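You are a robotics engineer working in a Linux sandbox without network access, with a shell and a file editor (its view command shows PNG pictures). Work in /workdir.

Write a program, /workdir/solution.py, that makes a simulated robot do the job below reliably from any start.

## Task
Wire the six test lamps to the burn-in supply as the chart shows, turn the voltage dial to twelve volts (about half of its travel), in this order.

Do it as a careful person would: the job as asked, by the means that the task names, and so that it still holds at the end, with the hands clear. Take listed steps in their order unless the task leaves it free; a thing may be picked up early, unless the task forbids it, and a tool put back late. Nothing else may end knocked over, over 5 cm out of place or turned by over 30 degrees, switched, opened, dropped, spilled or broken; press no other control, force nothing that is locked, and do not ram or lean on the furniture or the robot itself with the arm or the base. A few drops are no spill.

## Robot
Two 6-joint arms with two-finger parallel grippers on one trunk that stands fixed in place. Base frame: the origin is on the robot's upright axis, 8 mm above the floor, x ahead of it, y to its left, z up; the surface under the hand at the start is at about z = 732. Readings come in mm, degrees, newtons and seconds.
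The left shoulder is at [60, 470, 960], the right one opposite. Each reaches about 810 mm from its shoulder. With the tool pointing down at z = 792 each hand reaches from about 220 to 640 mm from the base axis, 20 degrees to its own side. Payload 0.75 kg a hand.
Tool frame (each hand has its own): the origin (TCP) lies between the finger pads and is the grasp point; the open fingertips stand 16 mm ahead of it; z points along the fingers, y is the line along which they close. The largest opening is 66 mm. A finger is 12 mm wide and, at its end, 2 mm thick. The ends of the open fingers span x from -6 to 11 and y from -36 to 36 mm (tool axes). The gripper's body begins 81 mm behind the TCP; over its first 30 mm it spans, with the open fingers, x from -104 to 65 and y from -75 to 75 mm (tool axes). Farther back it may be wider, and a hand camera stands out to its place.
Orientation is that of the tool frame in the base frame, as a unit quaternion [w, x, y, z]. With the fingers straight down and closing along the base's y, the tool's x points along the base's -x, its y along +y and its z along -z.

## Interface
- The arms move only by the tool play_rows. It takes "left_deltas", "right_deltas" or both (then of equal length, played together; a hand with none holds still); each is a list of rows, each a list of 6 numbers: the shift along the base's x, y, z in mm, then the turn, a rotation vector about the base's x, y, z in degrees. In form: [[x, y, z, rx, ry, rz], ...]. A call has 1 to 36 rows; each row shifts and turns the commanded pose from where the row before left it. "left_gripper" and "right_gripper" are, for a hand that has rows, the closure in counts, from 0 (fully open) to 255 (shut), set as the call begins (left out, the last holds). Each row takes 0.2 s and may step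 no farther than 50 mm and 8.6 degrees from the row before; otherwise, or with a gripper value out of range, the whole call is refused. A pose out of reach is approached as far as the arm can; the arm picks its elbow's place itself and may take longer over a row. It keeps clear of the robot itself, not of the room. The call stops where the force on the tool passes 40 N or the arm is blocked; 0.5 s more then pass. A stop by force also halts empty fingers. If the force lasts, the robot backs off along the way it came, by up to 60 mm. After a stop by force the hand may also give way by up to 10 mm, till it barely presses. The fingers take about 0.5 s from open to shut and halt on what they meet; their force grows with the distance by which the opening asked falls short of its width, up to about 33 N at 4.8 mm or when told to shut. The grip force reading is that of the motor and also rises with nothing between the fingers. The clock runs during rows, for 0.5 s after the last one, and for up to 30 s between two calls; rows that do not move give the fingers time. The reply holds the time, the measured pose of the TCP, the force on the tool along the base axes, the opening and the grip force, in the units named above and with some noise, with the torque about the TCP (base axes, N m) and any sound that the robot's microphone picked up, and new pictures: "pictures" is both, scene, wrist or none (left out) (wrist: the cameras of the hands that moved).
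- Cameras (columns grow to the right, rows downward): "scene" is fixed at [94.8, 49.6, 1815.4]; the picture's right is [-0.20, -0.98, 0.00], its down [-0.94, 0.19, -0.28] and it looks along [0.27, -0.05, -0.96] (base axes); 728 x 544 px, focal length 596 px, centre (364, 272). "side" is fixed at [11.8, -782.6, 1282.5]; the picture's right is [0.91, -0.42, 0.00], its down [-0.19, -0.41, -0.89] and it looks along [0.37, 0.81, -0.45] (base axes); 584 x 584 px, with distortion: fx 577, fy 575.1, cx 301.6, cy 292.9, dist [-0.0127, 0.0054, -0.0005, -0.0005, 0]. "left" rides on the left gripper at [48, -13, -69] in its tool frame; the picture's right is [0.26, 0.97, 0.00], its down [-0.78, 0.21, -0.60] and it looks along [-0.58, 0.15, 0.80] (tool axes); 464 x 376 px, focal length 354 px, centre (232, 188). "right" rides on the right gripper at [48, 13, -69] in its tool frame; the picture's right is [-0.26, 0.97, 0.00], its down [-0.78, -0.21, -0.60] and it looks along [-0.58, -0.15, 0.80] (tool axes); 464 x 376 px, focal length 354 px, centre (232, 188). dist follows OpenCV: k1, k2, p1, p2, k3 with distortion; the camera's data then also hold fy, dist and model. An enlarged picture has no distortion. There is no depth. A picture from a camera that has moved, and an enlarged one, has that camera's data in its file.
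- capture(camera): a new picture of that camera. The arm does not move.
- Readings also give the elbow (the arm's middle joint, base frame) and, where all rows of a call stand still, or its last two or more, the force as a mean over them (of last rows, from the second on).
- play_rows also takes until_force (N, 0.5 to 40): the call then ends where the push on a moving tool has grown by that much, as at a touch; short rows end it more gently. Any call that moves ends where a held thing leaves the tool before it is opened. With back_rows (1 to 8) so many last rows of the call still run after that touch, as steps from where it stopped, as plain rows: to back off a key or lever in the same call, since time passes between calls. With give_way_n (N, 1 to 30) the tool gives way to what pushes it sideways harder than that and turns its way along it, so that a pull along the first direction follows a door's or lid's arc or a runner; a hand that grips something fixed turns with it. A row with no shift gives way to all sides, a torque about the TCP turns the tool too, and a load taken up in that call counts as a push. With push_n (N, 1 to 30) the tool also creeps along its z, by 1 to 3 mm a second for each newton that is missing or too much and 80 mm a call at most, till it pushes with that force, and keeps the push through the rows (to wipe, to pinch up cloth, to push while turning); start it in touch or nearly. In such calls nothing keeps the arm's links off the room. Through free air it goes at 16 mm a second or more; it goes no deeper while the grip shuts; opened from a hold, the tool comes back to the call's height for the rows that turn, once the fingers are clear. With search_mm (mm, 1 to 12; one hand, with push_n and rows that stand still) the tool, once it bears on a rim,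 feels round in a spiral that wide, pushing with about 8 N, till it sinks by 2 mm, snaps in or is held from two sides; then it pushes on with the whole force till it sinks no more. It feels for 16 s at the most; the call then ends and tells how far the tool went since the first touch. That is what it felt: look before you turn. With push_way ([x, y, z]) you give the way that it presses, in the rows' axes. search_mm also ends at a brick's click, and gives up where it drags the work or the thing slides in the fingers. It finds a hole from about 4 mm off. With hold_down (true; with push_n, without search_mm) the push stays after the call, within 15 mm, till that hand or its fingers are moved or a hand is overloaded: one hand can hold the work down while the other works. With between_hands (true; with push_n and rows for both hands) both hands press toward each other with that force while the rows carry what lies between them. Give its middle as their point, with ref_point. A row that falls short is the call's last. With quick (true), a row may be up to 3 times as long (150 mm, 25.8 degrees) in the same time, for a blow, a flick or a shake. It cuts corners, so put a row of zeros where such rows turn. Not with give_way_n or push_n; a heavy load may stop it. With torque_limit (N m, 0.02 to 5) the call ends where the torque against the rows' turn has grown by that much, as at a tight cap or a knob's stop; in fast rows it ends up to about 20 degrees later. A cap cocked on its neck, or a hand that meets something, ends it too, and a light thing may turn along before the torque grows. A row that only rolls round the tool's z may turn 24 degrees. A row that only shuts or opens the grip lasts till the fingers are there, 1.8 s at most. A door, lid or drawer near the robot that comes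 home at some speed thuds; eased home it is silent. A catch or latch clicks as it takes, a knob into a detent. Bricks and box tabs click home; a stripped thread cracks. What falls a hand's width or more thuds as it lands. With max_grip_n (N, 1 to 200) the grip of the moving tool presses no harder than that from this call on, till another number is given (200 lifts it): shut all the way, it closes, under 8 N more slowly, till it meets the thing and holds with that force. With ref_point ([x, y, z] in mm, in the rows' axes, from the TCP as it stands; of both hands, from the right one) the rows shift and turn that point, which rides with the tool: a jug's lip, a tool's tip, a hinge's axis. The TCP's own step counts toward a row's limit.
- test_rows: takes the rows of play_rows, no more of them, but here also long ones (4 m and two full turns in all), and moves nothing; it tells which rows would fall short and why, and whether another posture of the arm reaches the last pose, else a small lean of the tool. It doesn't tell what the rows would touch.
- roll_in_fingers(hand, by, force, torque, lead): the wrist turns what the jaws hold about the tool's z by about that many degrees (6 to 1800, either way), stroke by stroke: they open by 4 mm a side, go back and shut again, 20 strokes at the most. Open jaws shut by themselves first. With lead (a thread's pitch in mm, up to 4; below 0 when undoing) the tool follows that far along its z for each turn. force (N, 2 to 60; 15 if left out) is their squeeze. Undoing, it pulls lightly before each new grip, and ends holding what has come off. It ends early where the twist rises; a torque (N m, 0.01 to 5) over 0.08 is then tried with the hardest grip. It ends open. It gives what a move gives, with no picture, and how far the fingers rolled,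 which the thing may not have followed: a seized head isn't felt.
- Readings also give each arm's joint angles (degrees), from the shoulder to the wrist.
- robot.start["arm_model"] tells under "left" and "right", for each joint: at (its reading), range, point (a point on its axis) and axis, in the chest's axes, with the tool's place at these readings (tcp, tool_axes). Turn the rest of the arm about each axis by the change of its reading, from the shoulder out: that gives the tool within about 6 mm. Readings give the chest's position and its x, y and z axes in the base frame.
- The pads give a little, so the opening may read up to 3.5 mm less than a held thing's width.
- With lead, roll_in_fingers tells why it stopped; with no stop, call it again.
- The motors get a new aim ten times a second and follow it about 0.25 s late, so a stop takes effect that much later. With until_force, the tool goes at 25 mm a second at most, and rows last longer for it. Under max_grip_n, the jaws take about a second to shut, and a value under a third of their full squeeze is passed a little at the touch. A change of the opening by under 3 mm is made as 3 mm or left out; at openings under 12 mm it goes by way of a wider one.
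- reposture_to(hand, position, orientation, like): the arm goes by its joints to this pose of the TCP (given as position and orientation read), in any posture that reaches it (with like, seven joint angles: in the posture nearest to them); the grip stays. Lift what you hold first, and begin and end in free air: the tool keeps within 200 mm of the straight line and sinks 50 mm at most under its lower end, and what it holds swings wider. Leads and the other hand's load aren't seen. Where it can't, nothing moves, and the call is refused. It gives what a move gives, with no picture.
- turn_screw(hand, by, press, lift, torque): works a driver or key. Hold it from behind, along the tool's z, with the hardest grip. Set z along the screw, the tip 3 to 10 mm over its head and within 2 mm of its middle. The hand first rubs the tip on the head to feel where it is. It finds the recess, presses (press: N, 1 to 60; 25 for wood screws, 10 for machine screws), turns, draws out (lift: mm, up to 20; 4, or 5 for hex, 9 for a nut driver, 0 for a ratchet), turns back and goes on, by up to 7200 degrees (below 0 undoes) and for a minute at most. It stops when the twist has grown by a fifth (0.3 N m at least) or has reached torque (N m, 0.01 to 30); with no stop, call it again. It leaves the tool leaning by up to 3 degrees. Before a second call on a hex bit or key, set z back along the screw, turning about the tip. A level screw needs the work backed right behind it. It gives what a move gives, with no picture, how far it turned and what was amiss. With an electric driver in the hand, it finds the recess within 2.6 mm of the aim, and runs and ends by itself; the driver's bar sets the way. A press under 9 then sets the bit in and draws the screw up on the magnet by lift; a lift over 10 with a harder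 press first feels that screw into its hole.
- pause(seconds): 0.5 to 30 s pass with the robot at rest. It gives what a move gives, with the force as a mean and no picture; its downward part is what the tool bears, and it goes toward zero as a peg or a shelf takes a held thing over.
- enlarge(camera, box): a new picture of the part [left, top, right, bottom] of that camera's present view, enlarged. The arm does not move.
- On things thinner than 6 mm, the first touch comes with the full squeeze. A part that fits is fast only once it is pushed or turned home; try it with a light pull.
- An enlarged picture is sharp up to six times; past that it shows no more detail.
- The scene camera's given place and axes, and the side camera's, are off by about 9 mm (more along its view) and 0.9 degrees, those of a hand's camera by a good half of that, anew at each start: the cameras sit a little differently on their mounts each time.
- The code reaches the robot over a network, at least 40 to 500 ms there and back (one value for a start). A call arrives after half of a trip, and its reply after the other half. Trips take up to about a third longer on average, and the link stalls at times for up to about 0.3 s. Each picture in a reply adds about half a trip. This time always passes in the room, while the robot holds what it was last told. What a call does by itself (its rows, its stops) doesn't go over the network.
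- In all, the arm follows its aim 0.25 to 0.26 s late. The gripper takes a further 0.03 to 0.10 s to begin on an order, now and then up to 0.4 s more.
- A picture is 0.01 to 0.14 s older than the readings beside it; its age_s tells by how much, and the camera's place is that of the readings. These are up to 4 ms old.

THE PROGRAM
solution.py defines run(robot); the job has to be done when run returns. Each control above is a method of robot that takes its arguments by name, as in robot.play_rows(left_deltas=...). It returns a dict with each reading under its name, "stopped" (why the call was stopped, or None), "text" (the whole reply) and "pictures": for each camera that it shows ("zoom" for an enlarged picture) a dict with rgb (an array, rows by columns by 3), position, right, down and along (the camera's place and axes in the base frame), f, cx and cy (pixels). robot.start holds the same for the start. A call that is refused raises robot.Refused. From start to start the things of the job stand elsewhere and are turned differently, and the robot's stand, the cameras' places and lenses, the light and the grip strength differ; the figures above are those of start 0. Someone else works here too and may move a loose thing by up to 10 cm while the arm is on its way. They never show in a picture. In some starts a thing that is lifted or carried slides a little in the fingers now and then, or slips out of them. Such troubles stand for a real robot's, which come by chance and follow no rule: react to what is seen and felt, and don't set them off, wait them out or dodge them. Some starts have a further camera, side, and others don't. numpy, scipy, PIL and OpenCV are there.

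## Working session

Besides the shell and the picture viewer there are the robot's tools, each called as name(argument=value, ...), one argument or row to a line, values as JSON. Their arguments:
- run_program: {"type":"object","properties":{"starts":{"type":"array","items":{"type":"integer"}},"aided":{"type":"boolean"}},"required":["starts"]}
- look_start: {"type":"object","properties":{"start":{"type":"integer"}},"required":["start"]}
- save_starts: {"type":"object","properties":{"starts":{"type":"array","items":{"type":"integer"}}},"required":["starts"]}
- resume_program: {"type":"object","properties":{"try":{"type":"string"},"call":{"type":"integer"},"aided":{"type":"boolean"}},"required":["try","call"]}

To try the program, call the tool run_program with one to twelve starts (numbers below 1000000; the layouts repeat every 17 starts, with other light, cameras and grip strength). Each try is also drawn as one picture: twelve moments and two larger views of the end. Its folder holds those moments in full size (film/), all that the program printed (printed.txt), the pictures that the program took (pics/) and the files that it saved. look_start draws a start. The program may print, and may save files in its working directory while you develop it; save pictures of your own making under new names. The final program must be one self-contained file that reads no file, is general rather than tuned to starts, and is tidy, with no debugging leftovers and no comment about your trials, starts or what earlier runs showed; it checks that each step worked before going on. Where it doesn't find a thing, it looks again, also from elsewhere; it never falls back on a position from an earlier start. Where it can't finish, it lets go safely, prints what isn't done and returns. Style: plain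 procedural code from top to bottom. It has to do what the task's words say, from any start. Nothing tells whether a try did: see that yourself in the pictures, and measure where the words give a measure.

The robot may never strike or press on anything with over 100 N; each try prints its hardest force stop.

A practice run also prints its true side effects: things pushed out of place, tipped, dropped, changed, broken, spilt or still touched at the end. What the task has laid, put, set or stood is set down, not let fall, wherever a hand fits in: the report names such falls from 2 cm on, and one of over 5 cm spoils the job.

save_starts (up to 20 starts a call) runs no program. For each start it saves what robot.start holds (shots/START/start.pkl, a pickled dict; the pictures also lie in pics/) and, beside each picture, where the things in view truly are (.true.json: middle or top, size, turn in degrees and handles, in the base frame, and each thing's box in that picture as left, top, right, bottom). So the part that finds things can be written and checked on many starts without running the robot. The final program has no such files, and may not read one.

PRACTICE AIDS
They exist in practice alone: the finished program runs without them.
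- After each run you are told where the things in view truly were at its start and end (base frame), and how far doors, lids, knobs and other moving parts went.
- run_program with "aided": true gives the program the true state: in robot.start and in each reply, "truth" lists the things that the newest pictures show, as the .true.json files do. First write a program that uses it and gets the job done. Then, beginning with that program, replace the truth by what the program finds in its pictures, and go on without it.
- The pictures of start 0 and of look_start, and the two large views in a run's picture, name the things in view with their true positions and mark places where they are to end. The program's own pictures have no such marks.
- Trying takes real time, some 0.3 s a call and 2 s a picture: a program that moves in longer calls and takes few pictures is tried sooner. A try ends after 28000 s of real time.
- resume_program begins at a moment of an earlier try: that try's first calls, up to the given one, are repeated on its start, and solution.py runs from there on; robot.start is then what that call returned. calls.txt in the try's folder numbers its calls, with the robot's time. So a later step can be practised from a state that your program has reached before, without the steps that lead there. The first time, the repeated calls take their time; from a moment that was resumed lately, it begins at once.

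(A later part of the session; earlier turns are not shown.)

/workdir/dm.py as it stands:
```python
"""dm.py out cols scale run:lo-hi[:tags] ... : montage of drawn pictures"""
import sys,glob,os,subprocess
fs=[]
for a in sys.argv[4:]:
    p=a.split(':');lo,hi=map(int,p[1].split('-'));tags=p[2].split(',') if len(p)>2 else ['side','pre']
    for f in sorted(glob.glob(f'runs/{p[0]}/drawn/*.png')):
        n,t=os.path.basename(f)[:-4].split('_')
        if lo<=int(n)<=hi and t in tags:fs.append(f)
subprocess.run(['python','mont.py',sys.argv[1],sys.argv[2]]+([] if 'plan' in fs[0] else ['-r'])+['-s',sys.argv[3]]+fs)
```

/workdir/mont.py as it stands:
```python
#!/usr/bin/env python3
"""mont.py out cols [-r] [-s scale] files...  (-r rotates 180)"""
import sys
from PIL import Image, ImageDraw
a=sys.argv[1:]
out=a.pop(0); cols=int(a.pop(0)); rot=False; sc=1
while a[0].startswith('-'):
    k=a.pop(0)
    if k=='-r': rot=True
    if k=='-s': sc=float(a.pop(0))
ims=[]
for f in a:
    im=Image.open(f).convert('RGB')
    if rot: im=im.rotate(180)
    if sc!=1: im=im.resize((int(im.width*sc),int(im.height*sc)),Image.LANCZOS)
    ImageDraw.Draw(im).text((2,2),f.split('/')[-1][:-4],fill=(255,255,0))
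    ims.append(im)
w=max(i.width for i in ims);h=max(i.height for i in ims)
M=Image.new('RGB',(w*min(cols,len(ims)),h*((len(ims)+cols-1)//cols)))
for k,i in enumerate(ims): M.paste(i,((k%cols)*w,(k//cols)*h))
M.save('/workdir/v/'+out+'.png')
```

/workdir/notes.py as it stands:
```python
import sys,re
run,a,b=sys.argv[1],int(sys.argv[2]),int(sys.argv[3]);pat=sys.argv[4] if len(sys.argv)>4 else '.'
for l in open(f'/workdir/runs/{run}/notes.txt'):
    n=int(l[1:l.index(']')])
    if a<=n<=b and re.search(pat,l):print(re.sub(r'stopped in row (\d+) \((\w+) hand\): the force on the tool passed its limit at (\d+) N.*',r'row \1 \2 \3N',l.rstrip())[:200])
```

View /workdir/v/a.png

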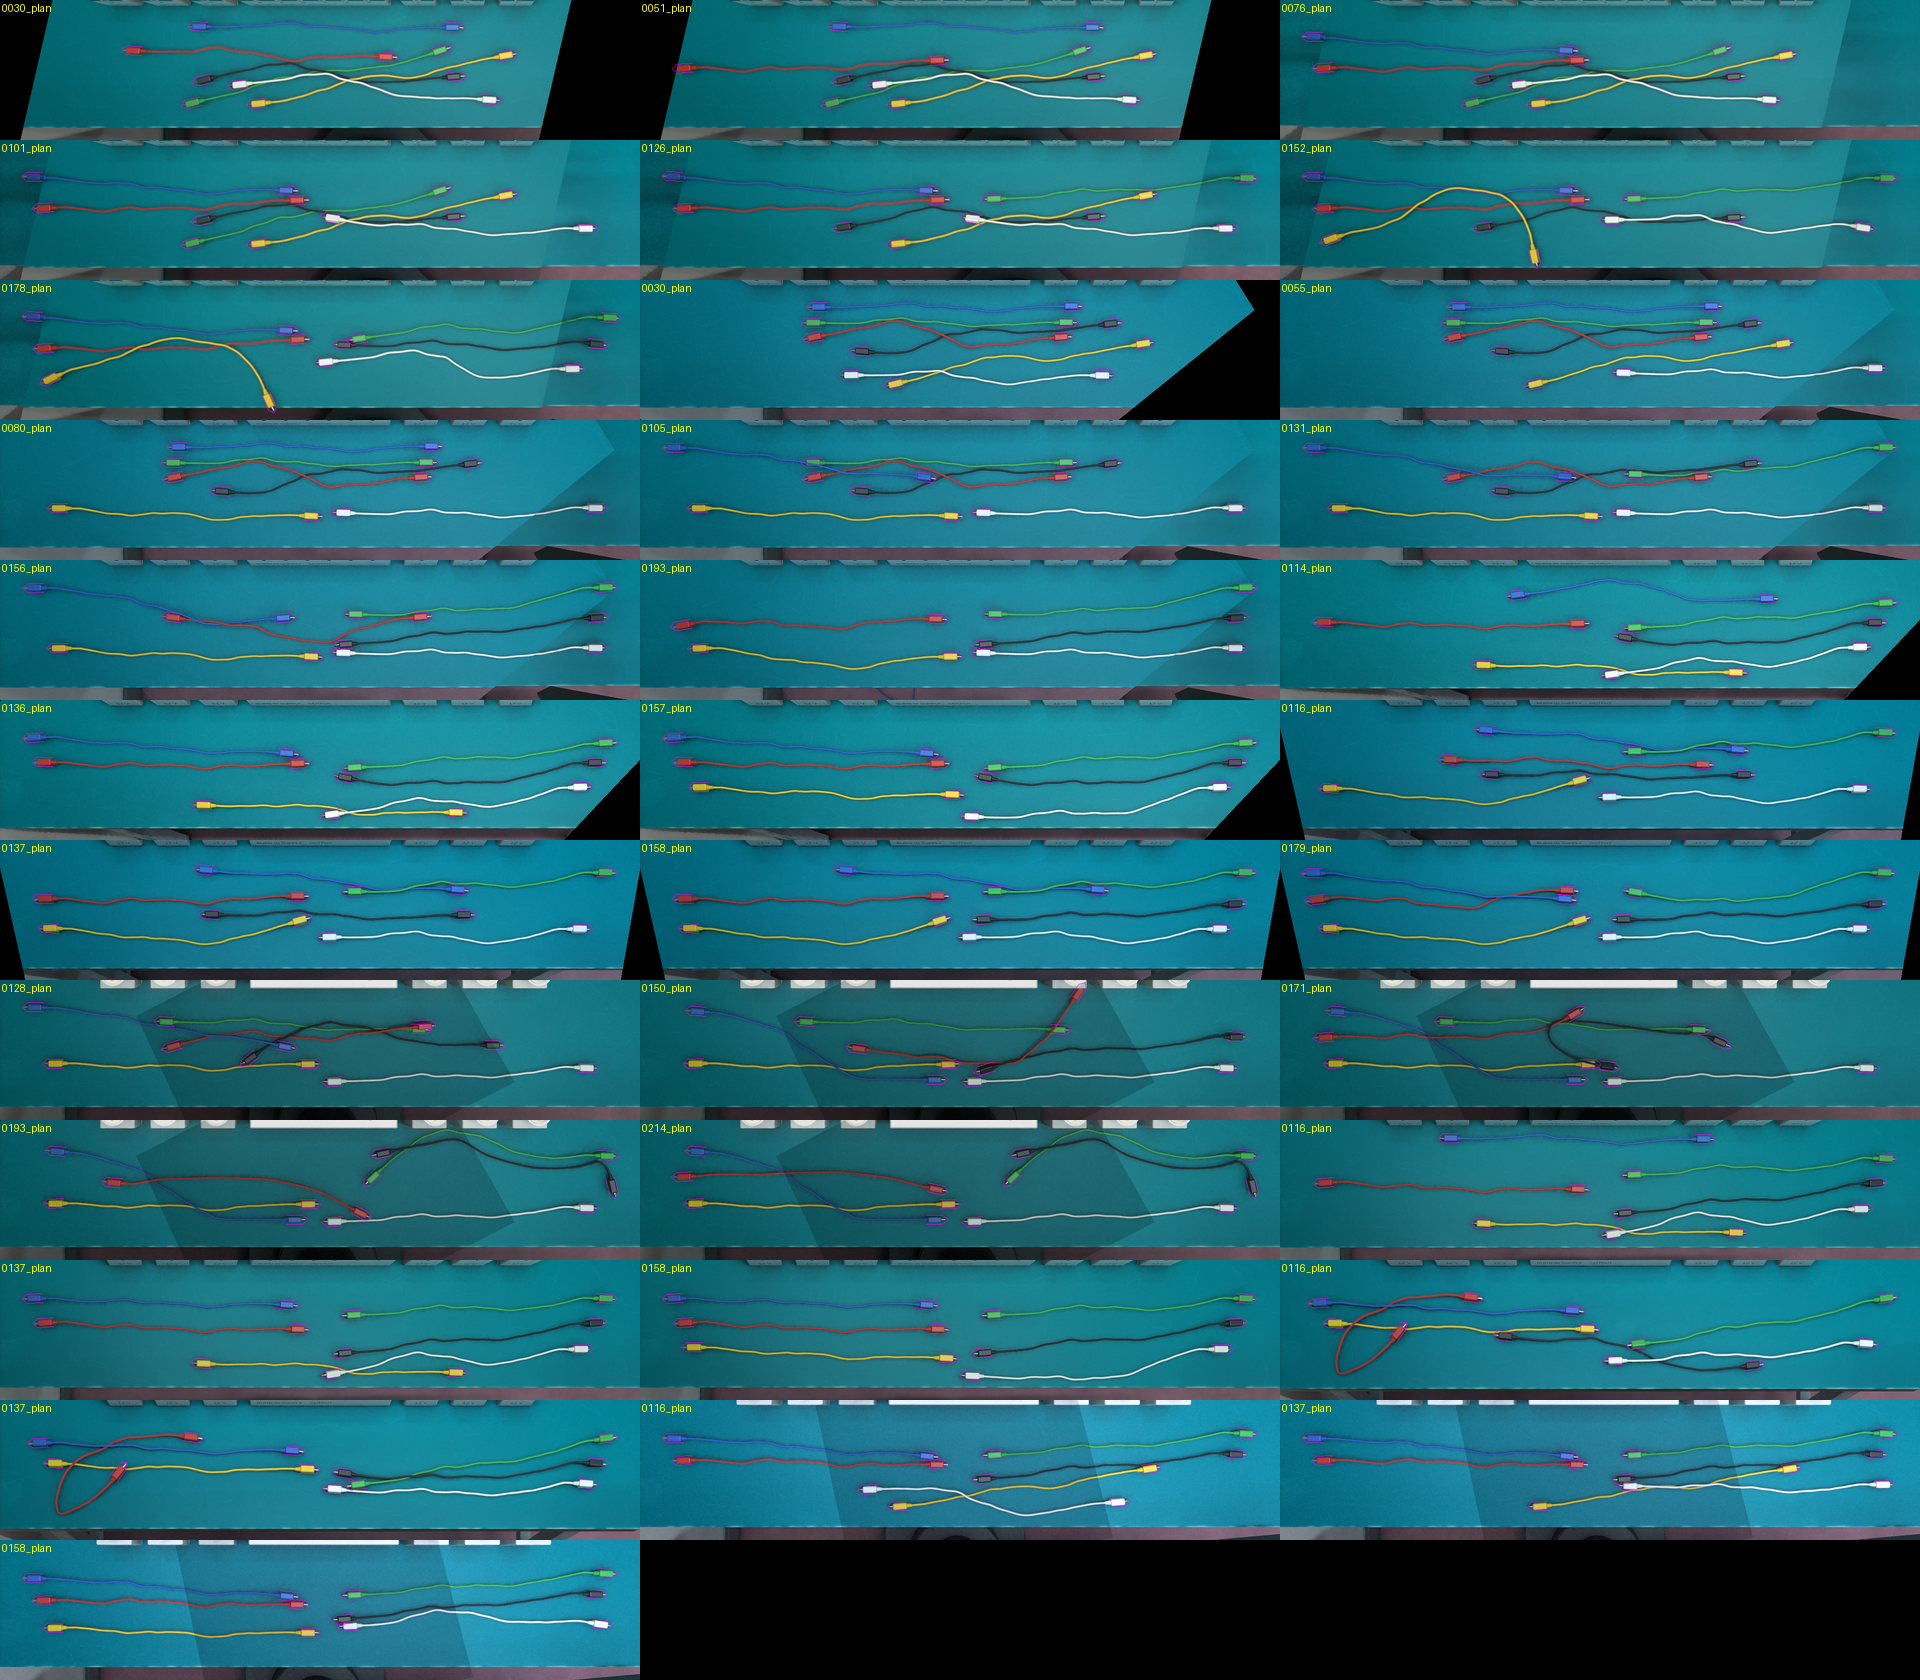

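```bash
cd /workdir && python notes.py 020_start67 30 193 'ranks|PLAN|hoist' | cut -c1-170;  python notes.py 020_start61 30 193 'ranks|PLAN|hoist' | cut -c1-170; python notes.py 020_start59 30 233 'ranks|PLAN|hoist' | cut -c1-170; python dm.py a 2 0.75 020_start61:0-100:plan 020_start59:0-175:plan; python dm.py b 4 1 020_start67:156-170:side,pre 020_start61:30-60:side,pre 020_start59:171-180:side,pre
```

```text
[30] ranks redA*A:32/0 greenE*E:40/0 blueC*C:25/0 whiteD*D:10/0
[30] PLAN white D right [-180.3 -284. 6.5 -90.1] tilt 20.00 [-3.7 0. -3.6] roll 0 [-165. -550. 6.5 -90. ] draw
[41] hoist [70.] [-40.] [0.] 13.48 11.90 [-165. -55. 6.5]
[55] ranks redA*A:32/0 yellowB*B:12/0 greenE*E:41/0 blueC*C:25/0
[55] PLAN yellow B left [-197.4 129.1 6.5 103.1] tilt 15.00 [-4.2 0. -3.1] roll 0 [-165. 520. 6.5 90. ] draw rev
[66] hoist [70.] [-40.] [0.] 13.20 11.90 [-165. 25. 6.5]
[80] ranks redA*A:32/0 greenE*E:41/0 blueC*C:25/0
[80] PLAN blue C left [-43.6 282.3 6.5 89.8] tilt 15.00 [-3.9 0. -4. ] roll -14 [-45. 570. 6.5 90. ] draw
[91] hoist [60.] [-40.] [0.] 12.00 11.90 [-45. 75. 6.5]
[105] ranks greenE*E:25/0
[105] PLAN green E right [ -74.3 -211. 6.5 -89.5] tilt 10.00 [-4.9 0. -0.8] roll 7 [ -45. -570. 6.5 -88. ] draw
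[117] hoist [70.] [-40.] [0.] 13.20 11.90 [-62.3 -75.3 6.5]
[131] ranks blackF*F:25/40
[131] PLAN black F right [ -76.8 -301.1 6.5 -84.7] tilt 10.00 [-4.9 0. -0.8] roll 0 [-105. -550. 6.5 -86. ] draw
[142] hoist [70.] [-40.] [0.] 13.20 11.90 [-139.5 -56.2 6.5]
[156] ranks redA*A:24/80
[156] PLAN red A left [-104.4 293.6 6.5 82.3] tilt 10.00 [-4.9 0. -0.8] roll 0 [-115. 550. 6.5 96. ] draw
[167] hoist [60.] [-40.] [0.] 12.85 11.90 [-63.3 57.7 6.5]
[30] ranks yellowB*B:27/-9 greenE*E:62/0 whiteD*D:21/0
[30] PLAN yellow B left [-218.5 98.1 6.5 96.9] tilt 10.00 [-4.6 0. -2.3] roll 0 [-115. 530. 6.5 90. ] draw
[41] hoist [60.] [-20.] [0.] 9.60 12.00 [-115. 35. 6.5]
[51] ranks greenE*E:62/0 whiteD*D:9/0
[51] PLAN white D right [-161.7 -190.2 6.5 -80.2] tilt 20.00 [-3.7 0. -3.6] roll 0 [-155. -530. 6.5 -92. ] draw
[63] hoist [80.] [-60.] [0.] 20.73 12.00 [-137.7 -35.3 6.5]
[73] ranks greenE*E:61/0 redA*A:50/23
[73] PLAN green E right [ -89.5 -161.6 6.5 -130.9] tilt 10.00 [-4.9 0. -0.8] roll 7 [ -65. -570. 6.5 -80. ] draw rev
[85] hoist [80.] [-40.] [0.] 14.40 12.00 [-151. -82.5 6.5]
[95] ranks redA*A:45/0 blueC*C:32/0
[95] PLAN blue C left [-35.6 210.7 6.5 85.7] tilt 10.00 [-4.9 0. -0.8] roll -21 [-75. 560. 6.5 92. ] draw
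[106] hoist [60.] [-20.] [0.] 9.60 12.00 [-57.7 65.3 6.5]
[116] ranks blackF*F:11/60
[116] PLAN black F right [-199.8 -304.2 6.5 -80. ] tilt 20.00 [-3.7 0. -3.6] roll 0 [-115. -550. 6.5 -92. ] draw
[127] hoist [80.] [-60.] [0.] 18.23 12.00 [-97.7 -55.3 6.5]
[37] ranks yellowB*B:49/-10 blueC*C:41/0 whiteD*D:4/0
[37] PLAN white D right [-175.7 -280.8 6.5 -89.2] tilt 15.00 [-3.9 0. -4. ] roll 0 [-165. -530. 6.5 -90. ] draw
[48] hoist [70.] [-60.] [0.] 15.95 11.90 [-165. -35. 6.5]
[65] ranks yellowB*B:48/-10 blueC*C:41/0
[65] PLAN yellow B left [-219.3 198. 6.5 90.4] tilt 10.00 [-4.7 0. -1.6] roll 21 [-155. 530. 6.5 88. ] draw
[76] hoist [60.] [-20.] [0.] 9.60 11.90 [-172.3 35.3 6.5]
[99] ranks blueC*C:41/0 redA*A:23/20 blackF*F:5/20
[99] PLAN blue C left [-26.6 221.1 6.5 88.4] tilt 15.00 [-4.9 0. -0.4] roll -28 [-45. 570. 6.5 90. ] draw rev
[111] hoist [60.] [-20.] [0.] 9.60 12.10 [-45. 75. 6.5]
[128] ranks blackF*F:5/40
[128] PLAN black F right [-119.9 -344.8 6.5 -93.2] tilt 20.00 [-3.7 0. -3.6] roll 0 [-105. -550. 6.5 -88. ] draw
[140] hoist [70.] [-60.] [0.] 15.60 11.90 [-122.3 -55.3 6.5]
[150] ranks redA*A:15/20
[150] PLAN red A left [-126.8 203. 6.5 82. ] tilt 20.00 [ 2.9 0. -2.4] roll 0 [-105. 550. 6.5 90. ] draw
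[161] hoist [60.] [-20.] [0.] 9.83 11.90 [-105. 55. 6.5]
[171] ranks greenE*E:13/80
[171] PLAN green E right [ -88.8 -196.1 6.5 -92.2] tilt 10.00 [-4.9 0. -0.8] roll 0 [ -65. -570. 6.5 -90. ] draw
[183] hoist [70.] [-40.] [0.] 14.74 12.10 [-65. -75. 6.5]
[193] ranks redA*A:17/0
[193] PLAN red A left [-114.8 412.4 6.5 86.4] tilt 20.00 [-4.3 0. -1.8] roll 0 [-105. 550. 6.5 92. ] draw
[204] hoist [60.] [-20.] [0.] 10.69 11.90 [-87.7 55.3 6.5]
```

View /workdir/v/a.png

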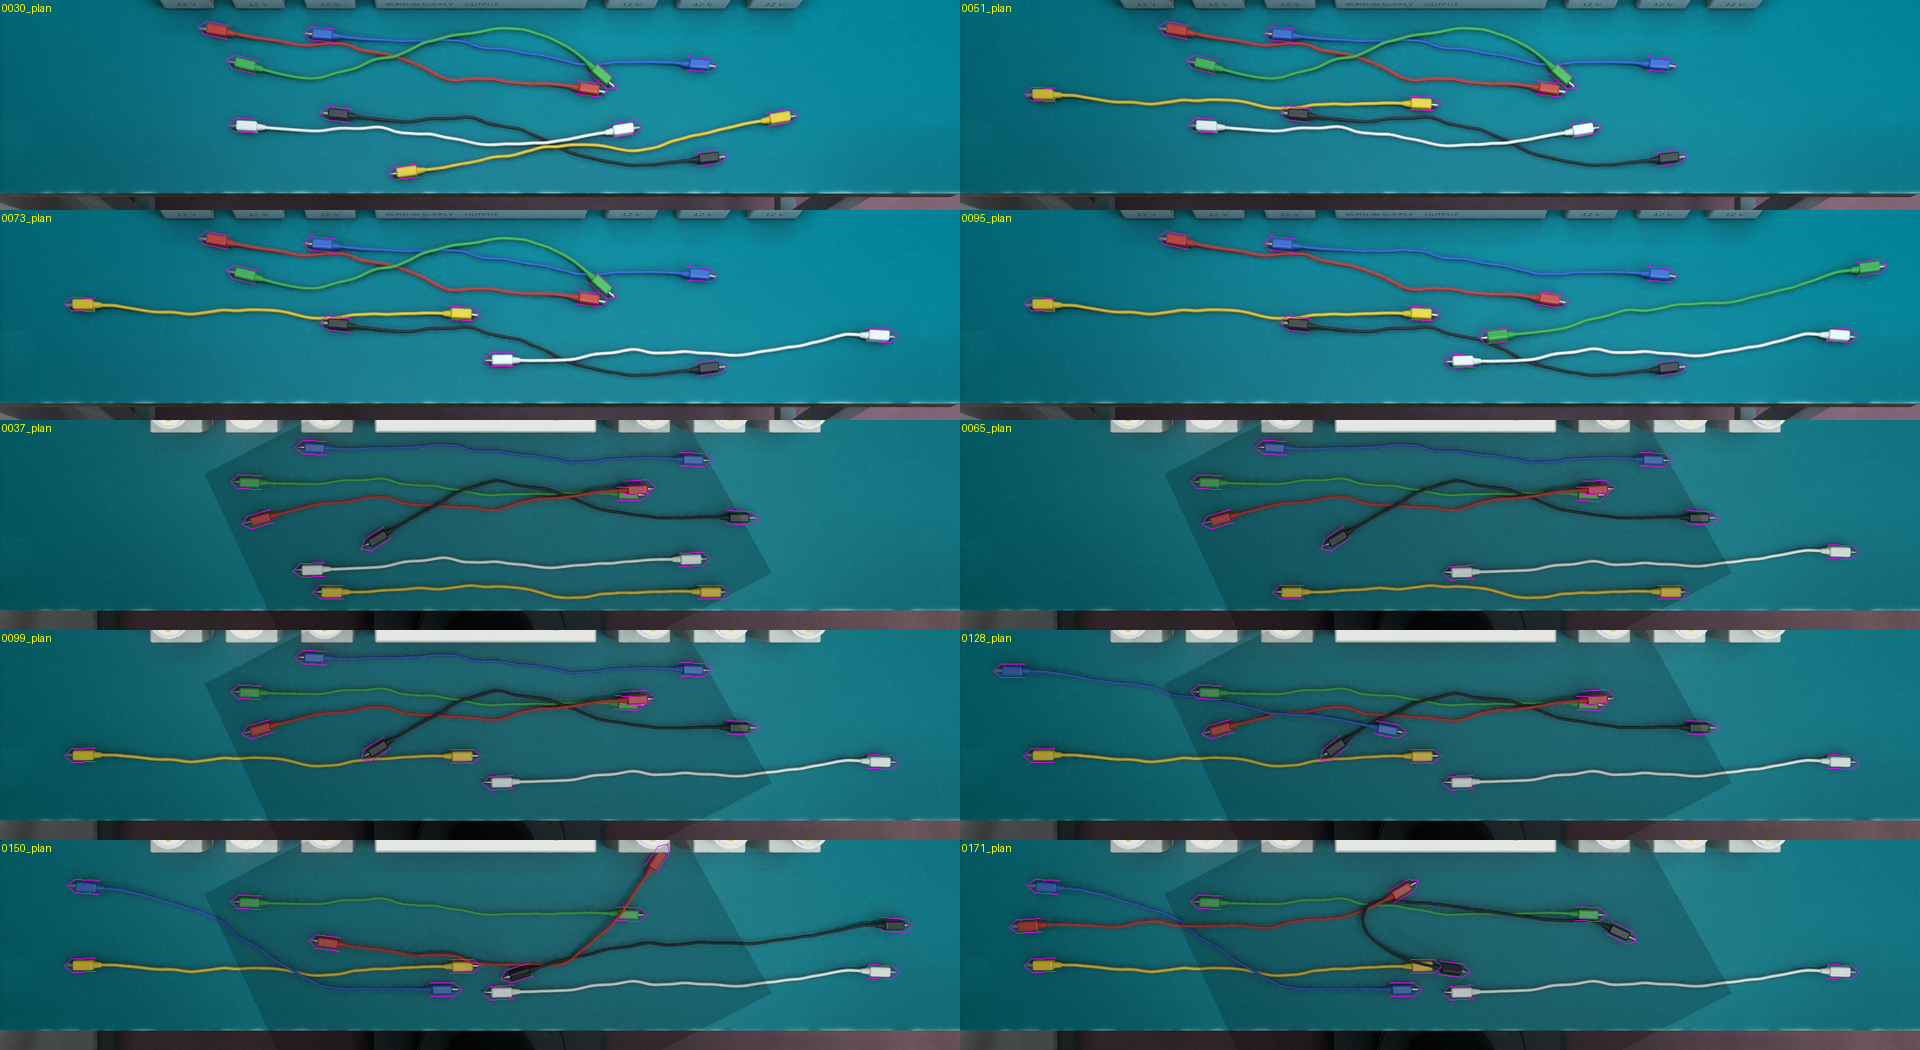

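View /workdir/v/b.png

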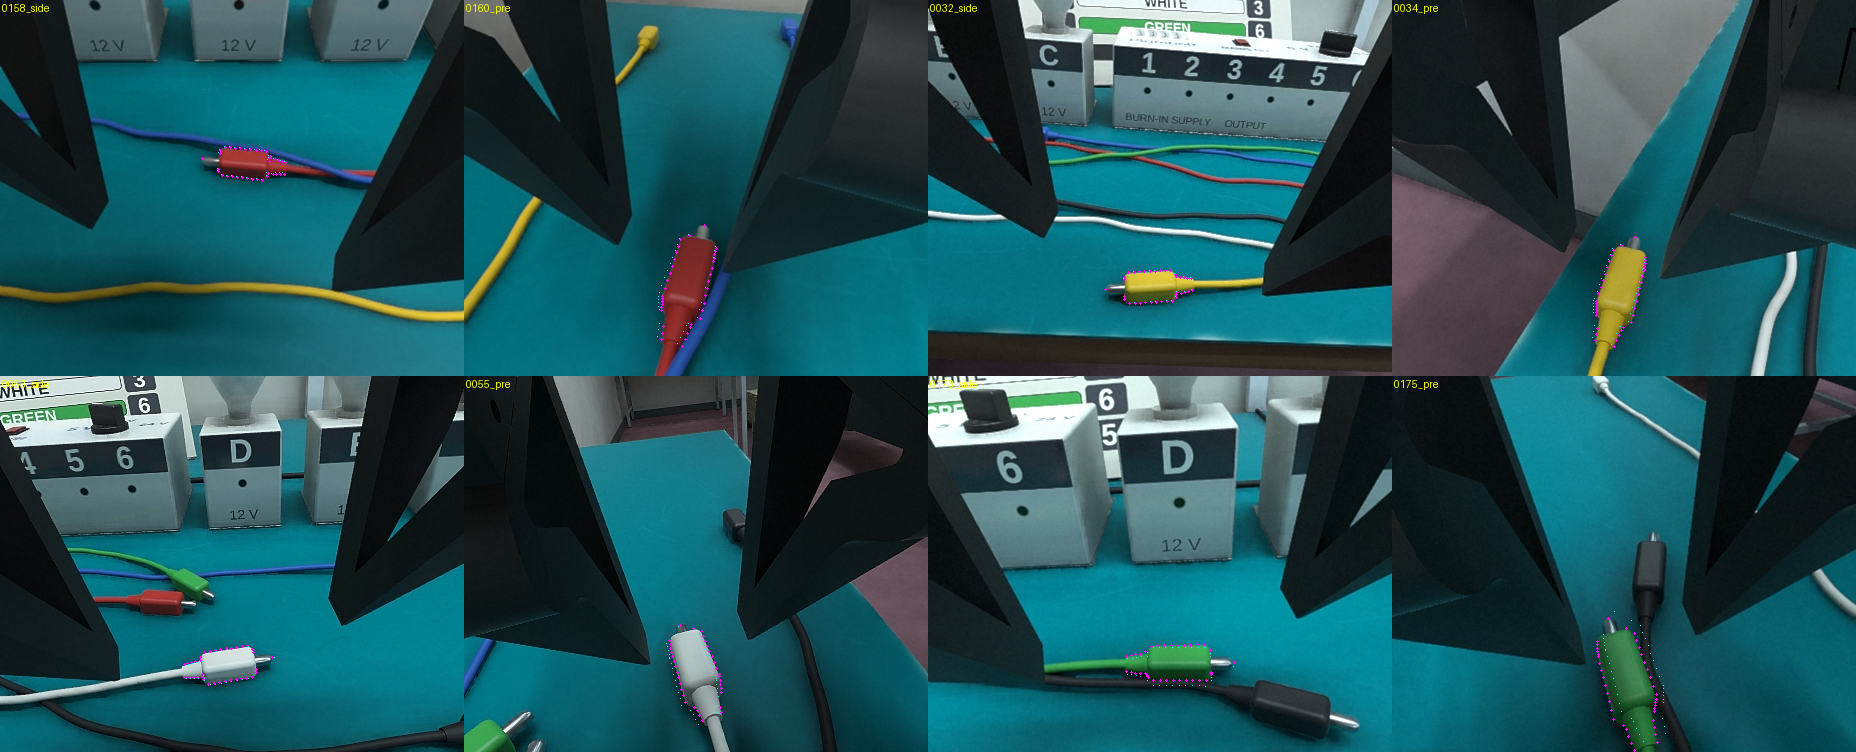

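```bash
cd /workdir && wc -l src/*.py && cat src/a_base.py src/b_arm.py
```

```text
  160 src/a_base.py
  206 src/b_arm.py
  219 src/c_rig.py
  148 src/d_plug.py
  121 src/e_start.py
   82 src/e_zchart.py
  331 src/f_plan.py
  515 src/g_skill.py
   71 src/h_dial.py
   23 src/z_run.py
 1876 total
"""Wires the six test lamps to the burn-in supply, then sets its dial to twelve volts.

Lengths are in mm and poses are 4x4 matrices. Places are in the bench frame unless said
otherwise: its origin lies on the bench under the middle of the supply's front face, x points
into that face, y to the left and z up. A plug's own frame has its origin in the middle of its
body and x along its pin.
"""
from collections import Counter
from types import SimpleNamespace

import cv2
import numpy as np
from numpy.linalg import inv, norm
from scipy.optimize import least_squares, linear_sum_assignment
from scipy.sparse import diags
from scipy.sparse.csgraph import dijkstra
from scipy.spatial.transform import Rotation
import sys; sys.path.insert(0, '/workdir'); from hooks import *  #DEV

X, Y, Z = np.eye(3)

COLOURS = ("red", "yellow", "green", "blue", "white", "black")
HOLDERS, OUTPUTS = "ABCDEF", "123456"

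# The rig: the supply and the lamp holders are screwed down in one row.
SOCKET_Y = {"A": 390., "B": 295., "C": 200., "D": -200., "E": -295., "F": -390.,
            "1": 105., "2": 63., "3": 21., "4": -21., "5": -63., "6": -105.}
SOCKET_Z, SOCKET_RADIUS = 45., 3.3
FACE_FOOT, BAND_FOOT, BAND_TOP, BOX_TOP = 5.1, 58.1, 85.45, 87.
FACES = [(0., 138.4)] + [(SOCKET_Y[name], 31.4) for name in HOLDERS]
BENCH_FRONT, BENCH_SIDE, WALL, USUAL_HEIGHT = -245., 645., 675., 738.

# A plug, measured from the middle of its body.
PLUG_HALF = np.array([14., 6.5, 6.5])
PIN_END = 24.
# A lead that lies stretched out, from the middle of one plug to the middle of the other.
LEAD_LENGTH = 495.
# A pin that has got this far past the front of a box is in the bore of its socket.
BORE_DEPTH = 4.

# The tool's frame is taken between the ends of the fingers; this is their place from the TCP.
FINGERTIPS = np.array([3.5, 0., 16.5])
STILL = [0.] * 6


# ---------------------------------------------------------------- geometry

def unit(vectors):
    return vectors / np.maximum(norm(vectors, axis=-1, keepdims=True), 1e-9)


def grid(*axes):
    """Every combination of the axes' values, one to a row."""
    return np.stack(np.meshgrid(*axes, indexing="ij"), -1).reshape(-1, len(axes)).astype(float)


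def spin(axis, angle):
    """Rotation matrices about the coordinate axis with this index."""
    i, j = (axis + 1) % 3, (axis + 2) % 3
    matrix = np.zeros(np.shape(angle) + (3, 3))
    matrix[..., axis, axis] = 1
    matrix[..., i, i] = matrix[..., j, j] = np.cos(angle)
    matrix[..., j, i], matrix[..., i, j] = np.sin(angle), -np.sin(angle)
    return matrix


def turn(vector):
    return Rotation.from_rotvec(vector).as_matrix()


def turn_between(first, second):
    """The rotation vector that takes the first pose's axes to the second's."""
    return Rotation.from_matrix(second[..., :3, :3] @ first[..., :3, :3].swapaxes(-1, -2)).as_rotvec()


def frame(position=(0, 0, 0), rotation=np.eye(3)):
    pose = np.zeros(np.broadcast_shapes(np.shape(position)[:-1], np.shape(rotation)[:-2]) + (4, 4))
    pose[..., :3, :3], pose[..., :3, 3], pose[..., 3, 3] = rotation, position, 1
    return pose


def place(pose):
    return pose[..., :3, 3]


def shifted(pose, shift):
    return frame(shift) @ pose


def transform(pose, points):
    return np.asarray(points, float) @ pose[..., :3, :3].swapaxes(-1, -2) + pose[..., None, :3, 3]


def difference(first, second):
    """Shift and rotation vector from the first pose to the second."""
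    return np.concatenate([place(second) - place(first), turn_between(first, second)], -1)


def heading(pose):
    return np.arctan2(pose[..., 1, 0], pose[..., 0, 0])


def attitude(yaw, tilt, roll=0.):
    """Tool axes: fingers down, tilted forward, rolled sideways, then turned (degrees)."""
    return spin(2, np.radians(yaw)) @ spin(0, np.radians(roll)) @ spin(1, np.radians(180 - tilt))


# ---------------------------------------------------------------- pictures

def reported_pose(picture):
    axes = np.transpose([picture["right"], picture["down"], picture["along"]])
    return frame(picture["position"], Rotation.from_matrix(axes).as_matrix())


def make_view(picture, pose):
    """A picture with its camera's pose; `clear` marks the pixels that the robot does not cover."""
    rgb = np.ascontiguousarray(picture["rgb"], np.uint8)
    return SimpleNamespace(rgb=rgb, pose=pose, focal=picture["f"], clear=np.ones(rgb.shape[:2], np.float32),
                           centre=np.array([picture["cx"], picture["cy"]]) - .5)


def reposed(view, pose):
    return SimpleNamespace(**{**vars(view), "pose": pose})


def project(view, points):
    local = (np.asarray(points, float) - place(view.pose)) @ view.pose[:3, :3]
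    return local[..., :2] / np.maximum(local[..., 2:], 1.) * view.focal + view.centre


def sample(image, pixels):
    """The image's values at these pixels; zero outside it."""
    count = pixels.size // 2
    table = np.zeros((count // 1024 + 1, 1024, 2), np.float32)
    table.reshape(-1, 2)[:count] = pixels.reshape(-1, 2)
    values = cv2.remap(image, table, None, cv2.INTER_LINEAR, borderMode=cv2.BORDER_CONSTANT)
    return values.reshape((-1,) + image.shape[2:])[:count].reshape(pixels.shape[:-1] + image.shape[2:])


def hide(view, points):
    """Marks what a convex thing with these corners covers."""
    cv2.fillConvexPoly(view.clear, cv2.convexHull(project(view, points).astype(np.int32)), 0)


def blurred(image, sigma):
    return cv2.GaussianBlur(image.astype(np.float32), (0, 0), sigma)


def ramp(values, zero, one):
    return np.clip((values - zero) / (one - zero), 0, 1)


def enlarge(job, camera, view, points):
    """An enlarged view of these points, from a camera that has not moved since it took the view."""
    pixels, size = project(view, points), np.array(view.rgb.shape[1::-1])
    low = np.clip(pixels.min(0), 0, size - 40)
    high = np.clip(pixels.max(0), low + 40, size)
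    reply = job.robot.enlarge(camera=camera, box=[int(edge) for edge in (*low, *high)])
    return make_view(reply["pictures"]["zoom"], view.pose)


# ---------------------------------------------------------------- arms

# How far each joint's aim has to lead it before friction lets it go.
DEAD_BAND = np.radians([.15, 1.05, .33, .1, .15, .15])
# Give of each joint under load, in radians for a N mm.
GIVE = np.radians(1e-3) / np.array([2.4, 7.7, 6.1, 3., 4.2, 2.])
# Spread of an arm's unknowns: joint offsets, sag of four joints, shift and turn of its camera.
ERROR_SPREAD = np.array([.02] * 3 + [.06] * 3 + [.03] * 4 + [6.] * 3 + [.01] * 3)


def read_pose(reply, name):
    w, x, y, z = reply[name + "_orientation"]
    return frame(reply[name + "_position"], Rotation.from_quat([x, y, z, w]).as_matrix())


def make_arm(start, name, side):
    model = start["arm_model"][name]
    chain = np.array([model["point"][1], model["point"][3], model["point"][5], model["tcp"]])
    tool = read_pose(start, name) @ frame(FINGERTIPS)
    arm = SimpleNamespace(name=name, side=side, shoulder=chain[0] + start["chest position"],
                          links=norm(np.diff(chain, axis=0), axis=1), lead=np.zeros(6),
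                          error=np.zeros(len(ERROR_SPREAD)), sightings=[], finger_fit=None,
                          mount=inv(tool) @ reported_pose(start["pictures"][name]))
    read_arm(arm, start)
    return arm


def read_arm(arm, reply):
    arm.joints = inverse_kinematics(arm, read_pose(reply, arm.name))
    arm.width = reply[arm.name + "_width"]
    arm.force = np.array(reply.get(arm.name + "_mean force", reply[arm.name + "_wrist_force"]))


def kinematics(arm, joints):
    """The TCP's pose in the base frame."""
    waist, shoulder, elbow, roll, pitch, twist = np.moveaxis(joints, -1, 0)
    upper = spin(2, waist) @ spin(1, shoulder)
    fore = upper @ spin(1, elbow)
    hand = fore @ spin(2, roll) @ spin(1, pitch) @ spin(2, twist)
    reach = sum(length * link[..., 2] for length, link in zip(arm.links, (upper, fore, hand)))
    return frame(arm.shoulder + reach, hand)


def inverse_kinematics(arm, pose):
    """The joints for a pose in the base frame; the elbow is straight if it is out of reach."""
    upper, fore, hand = arm.links
    x, y, z = np.moveaxis(place(pose) - hand * pose[..., :3, 2] - arm.shoulder, -1, 0)
    waist = np.arctan2(y, x)
    elbow = np.arccos(np.clip((x * x + y * y + z * z - upper ** 2 - fore ** 2) / (2 * upper * fore), -1, 1))
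    shoulder = np.arctan2(np.hypot(x, y), z) - np.arctan2(fore * np.sin(elbow), upper + fore * np.cos(elbow))
    wrist = spin(1, -shoulder - elbow) @ spin(2, -waist) @ pose[..., :3, :3]
    return np.stack([waist, shoulder, elbow, np.arctan2(wrist[..., 1, 2], wrist[..., 0, 2]),
                     np.arccos(np.clip(wrist[..., 2, 2], -1, 1)),
                     np.arctan2(wrist[..., 2, 1], -wrist[..., 2, 0])], -1)


def joint_errors(arm, joints):
    """How far the joints truly stand from their readings: an offset, and sag under the arm's weight."""
    nudged = joints[..., None, :] + np.eye(6) * 1e-4
    lever = (kinematics(arm, nudged)[..., 2, 3] - kinematics(arm, joints)[..., None, 2, 3]) / 1e-4
    return arm.error[:6] + np.r_[0, arm.error[6:10], 0] * lever / 500


def bench_pose(job):
    return frame(job.bench[:3], spin(2, job.bench[3]))


def tool_pose(job, arm, joints=None):
    """Where the tool truly is at these readings, or at the present ones."""
    joints = arm.joints if joints is None else joints
    return inv(bench_pose(job)) @ kinematics(arm, joints + joint_errors(arm, joints)) @ frame(FINGERTIPS)


def joints_for(job, arm, pose):
    """The readings at which the tool truly has this pose."""
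    true = inverse_kinematics(arm, bench_pose(job) @ pose @ frame(-FINGERTIPS))
    return true - joint_errors(arm, true - joint_errors(arm, true))


def comfort(joints):
    """Degrees left before a joint's end, a straight elbow or a straight wrist."""
    low, high = [-160, -80, 20, -160, 14, -168], [160, 78, 160, 160, 120, 168]
    return np.minimum(np.degrees(joints) - low, high - np.degrees(joints)).min(-1)


def camera_mount(arm):
    return frame(place(arm.mount) + arm.error[10:13], turn(arm.error[13:]) @ arm.mount[:3, :3])


def closure(opening):
    """The gripper's counts for an opening."""
    return int(np.clip(round(255 * (1 - opening / 66)), 0, 255))


def route(arm, start, end, step):
    """Joints along a straight line of the tool, with the wrist turning evenly and swinging round the shoulder."""
    first, last = kinematics(arm, start), kinematics(arm, end)
    count = int(max(norm(place(last) - place(first)) / step, norm(turn_between(first, last)) / .11,
                    np.abs(end - start).max() / .16)) + 1
    poses = kinematics(arm, np.linspace(start, end, count + 1))
    poses[:, :3, 3] = np.linspace(place(first), place(last), count + 1)
    outward = (place(poses) - arm.links[2] * poses[:, :3, 2] - arm.shoulder) * [1, 1, 0]
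    radii = norm(outward, axis=1, keepdims=True)
    poses = shifted(poses, unit(outward) * np.maximum(min(radii[0, 0], radii[-1, 0], 300) - radii, 0))
    return list(inverse_kinematics(arm, poses[1:]))


def rows_between(arm, first, second, least=1):
    row = difference(kinematics(arm, first), kinematics(arm, second))
    row[3:] = np.degrees(row[3:])
    parts = max(least, int(max(norm(row[:3]) / 48, norm(row[3:]) / 8.3)) + 1)
    return [(row / parts).tolist()] * parts


def rows_along(arm, path):
    """Rows that take the joints along the path, each joint led by its dead band; and the last lead."""
    rows, joints, lead = [], arm.joints, arm.lead
    for following in path:
        aim = joints + lead
        change = following - joints
        turning = (np.abs(change) > 4e-4) & (np.sign(change) * lead < DEAD_BAND - .002)
        joints, lead = following, np.where(turning, np.sign(change) * DEAD_BAND, lead)
        rows += rows_between(arm, aim, joints + lead)
    return rows, lead


def remaining_lead(arm, path, lead):
    """The lead after a path: a joint that has followed its aim has stopped near the edge of its dead band."""
    lag = path[-1] + lead - arm.joints
    moved = np.maximum(np.abs(arm.joints - path[0]), np.ptp(path, axis=0) - .03)
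    slid = ramp(moved, .001, .003) * ramp(moved, -.03, .015)
    return np.clip(lag + slid * (lead - lag), -DEAD_BAND - .001, DEAD_BAND + .001)


def send(job, rows, **options):
    """Plays rows, given by the arms' names, and takes the readings; tells why it stopped, if it did."""
    job.reply = job.robot.play_rows(**{name + "_deltas": deltas for name, deltas in rows.items()}, **options)
    job.sounds += job.reply.get("heard") or ""
    for arm in job.arms:
        read_arm(arm, job.reply)
    return job.reply["stopped"]


def play(job, paths, **options):
    """Plays joint paths, given as (arm, path) pairs, together; tells why it stopped, if it did."""
    plans = [(arm, [arm.joints, *path], *rows_along(arm, path)) for arm, path in paths]
    count = max(len(rows) for _, _, rows, _ in plans) + 2
    for first in range(0, count, 36):
        part = {arm.name: (rows + [STILL] * count)[first:min(first + 36, count)] for arm, _, rows, _ in plans}
        stopped = send(job, part, **options)
        if stopped:
            break
    for arm, path, _, lead in plans:
        arm.lead = np.zeros(6) if stopped else remaining_lead(arm, path, lead)
    return stopped


def nudge(job, arm, *changes):
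    """Shifts the joints' aim by each change in turn, whether or not they follow; tells why it stopped, if it did."""
    aims = np.cumsum([arm.joints + arm.lead, *changes], 0)
    rows = [row for first, second in zip(aims, aims[1:]) for row in rows_between(arm, first, second)]
    stopped = send(job, {arm.name: rows + [STILL]})
    arm.lead = np.zeros(6) if stopped else aims[-1] - arm.joints
    return stopped


def set_opening(job, arm, opening):
    return send(job, {arm.name: [STILL] * 4}, **{arm.name + "_gripper": closure(opening)})


def path_through(job, arm, poses, step=40.):
    path = [arm.joints]
    for pose in poses:
        path += route(arm, path[-1], joints_for(job, arm, pose), step)
    return path[1:]


def move(job, arm, *poses, step=40., opening=None, **options):
    """Takes the tool through these poses."""
    if opening is not None:
        options[arm.name + "_gripper"] = closure(opening)
    return play(job, [(arm, path_through(job, arm, poses, step))], **options)


def jacobian(job, arm, offset):
    """How a frame that rides with the tool shifts and turns with each joint."""
    nudged = tool_pose(job, arm, arm.joints + np.eye(6) * 1e-4)
    return difference(tool_pose(job, arm) @ offset, nudged @ offset).T / 1e-4


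def joint_steps(slopes, wishes, shoulder=True):
    """Joint changes for small shifts and turns, shifts first; without the stiff shoulder they are finer."""
    weights = np.array([1, 1, 1, 25, 25, 25])
    return (wishes * weights) @ np.linalg.pinv(weights[:, None] * slopes * [1, shoulder, 1, 1, 1, 1]).T


def settle(job, arm, target, offset=np.eye(4), tolerance=.6, tries=3):
    """Corrects what friction has left, for a frame that rides with the tool; the shoulder rests if it can."""
    for _ in range(tries):
        miss = difference(tool_pose(job, arm) @ offset, target)
        slopes = jacobian(job, arm, offset)
        change = joint_steps(slopes, miss, abs(joint_steps(slopes, miss)[1]) > .01)
        if norm(miss[:3]) < tolerance or np.abs(change).max() > .3 or play(job, [(arm, [arm.joints + change])]):
            return
```

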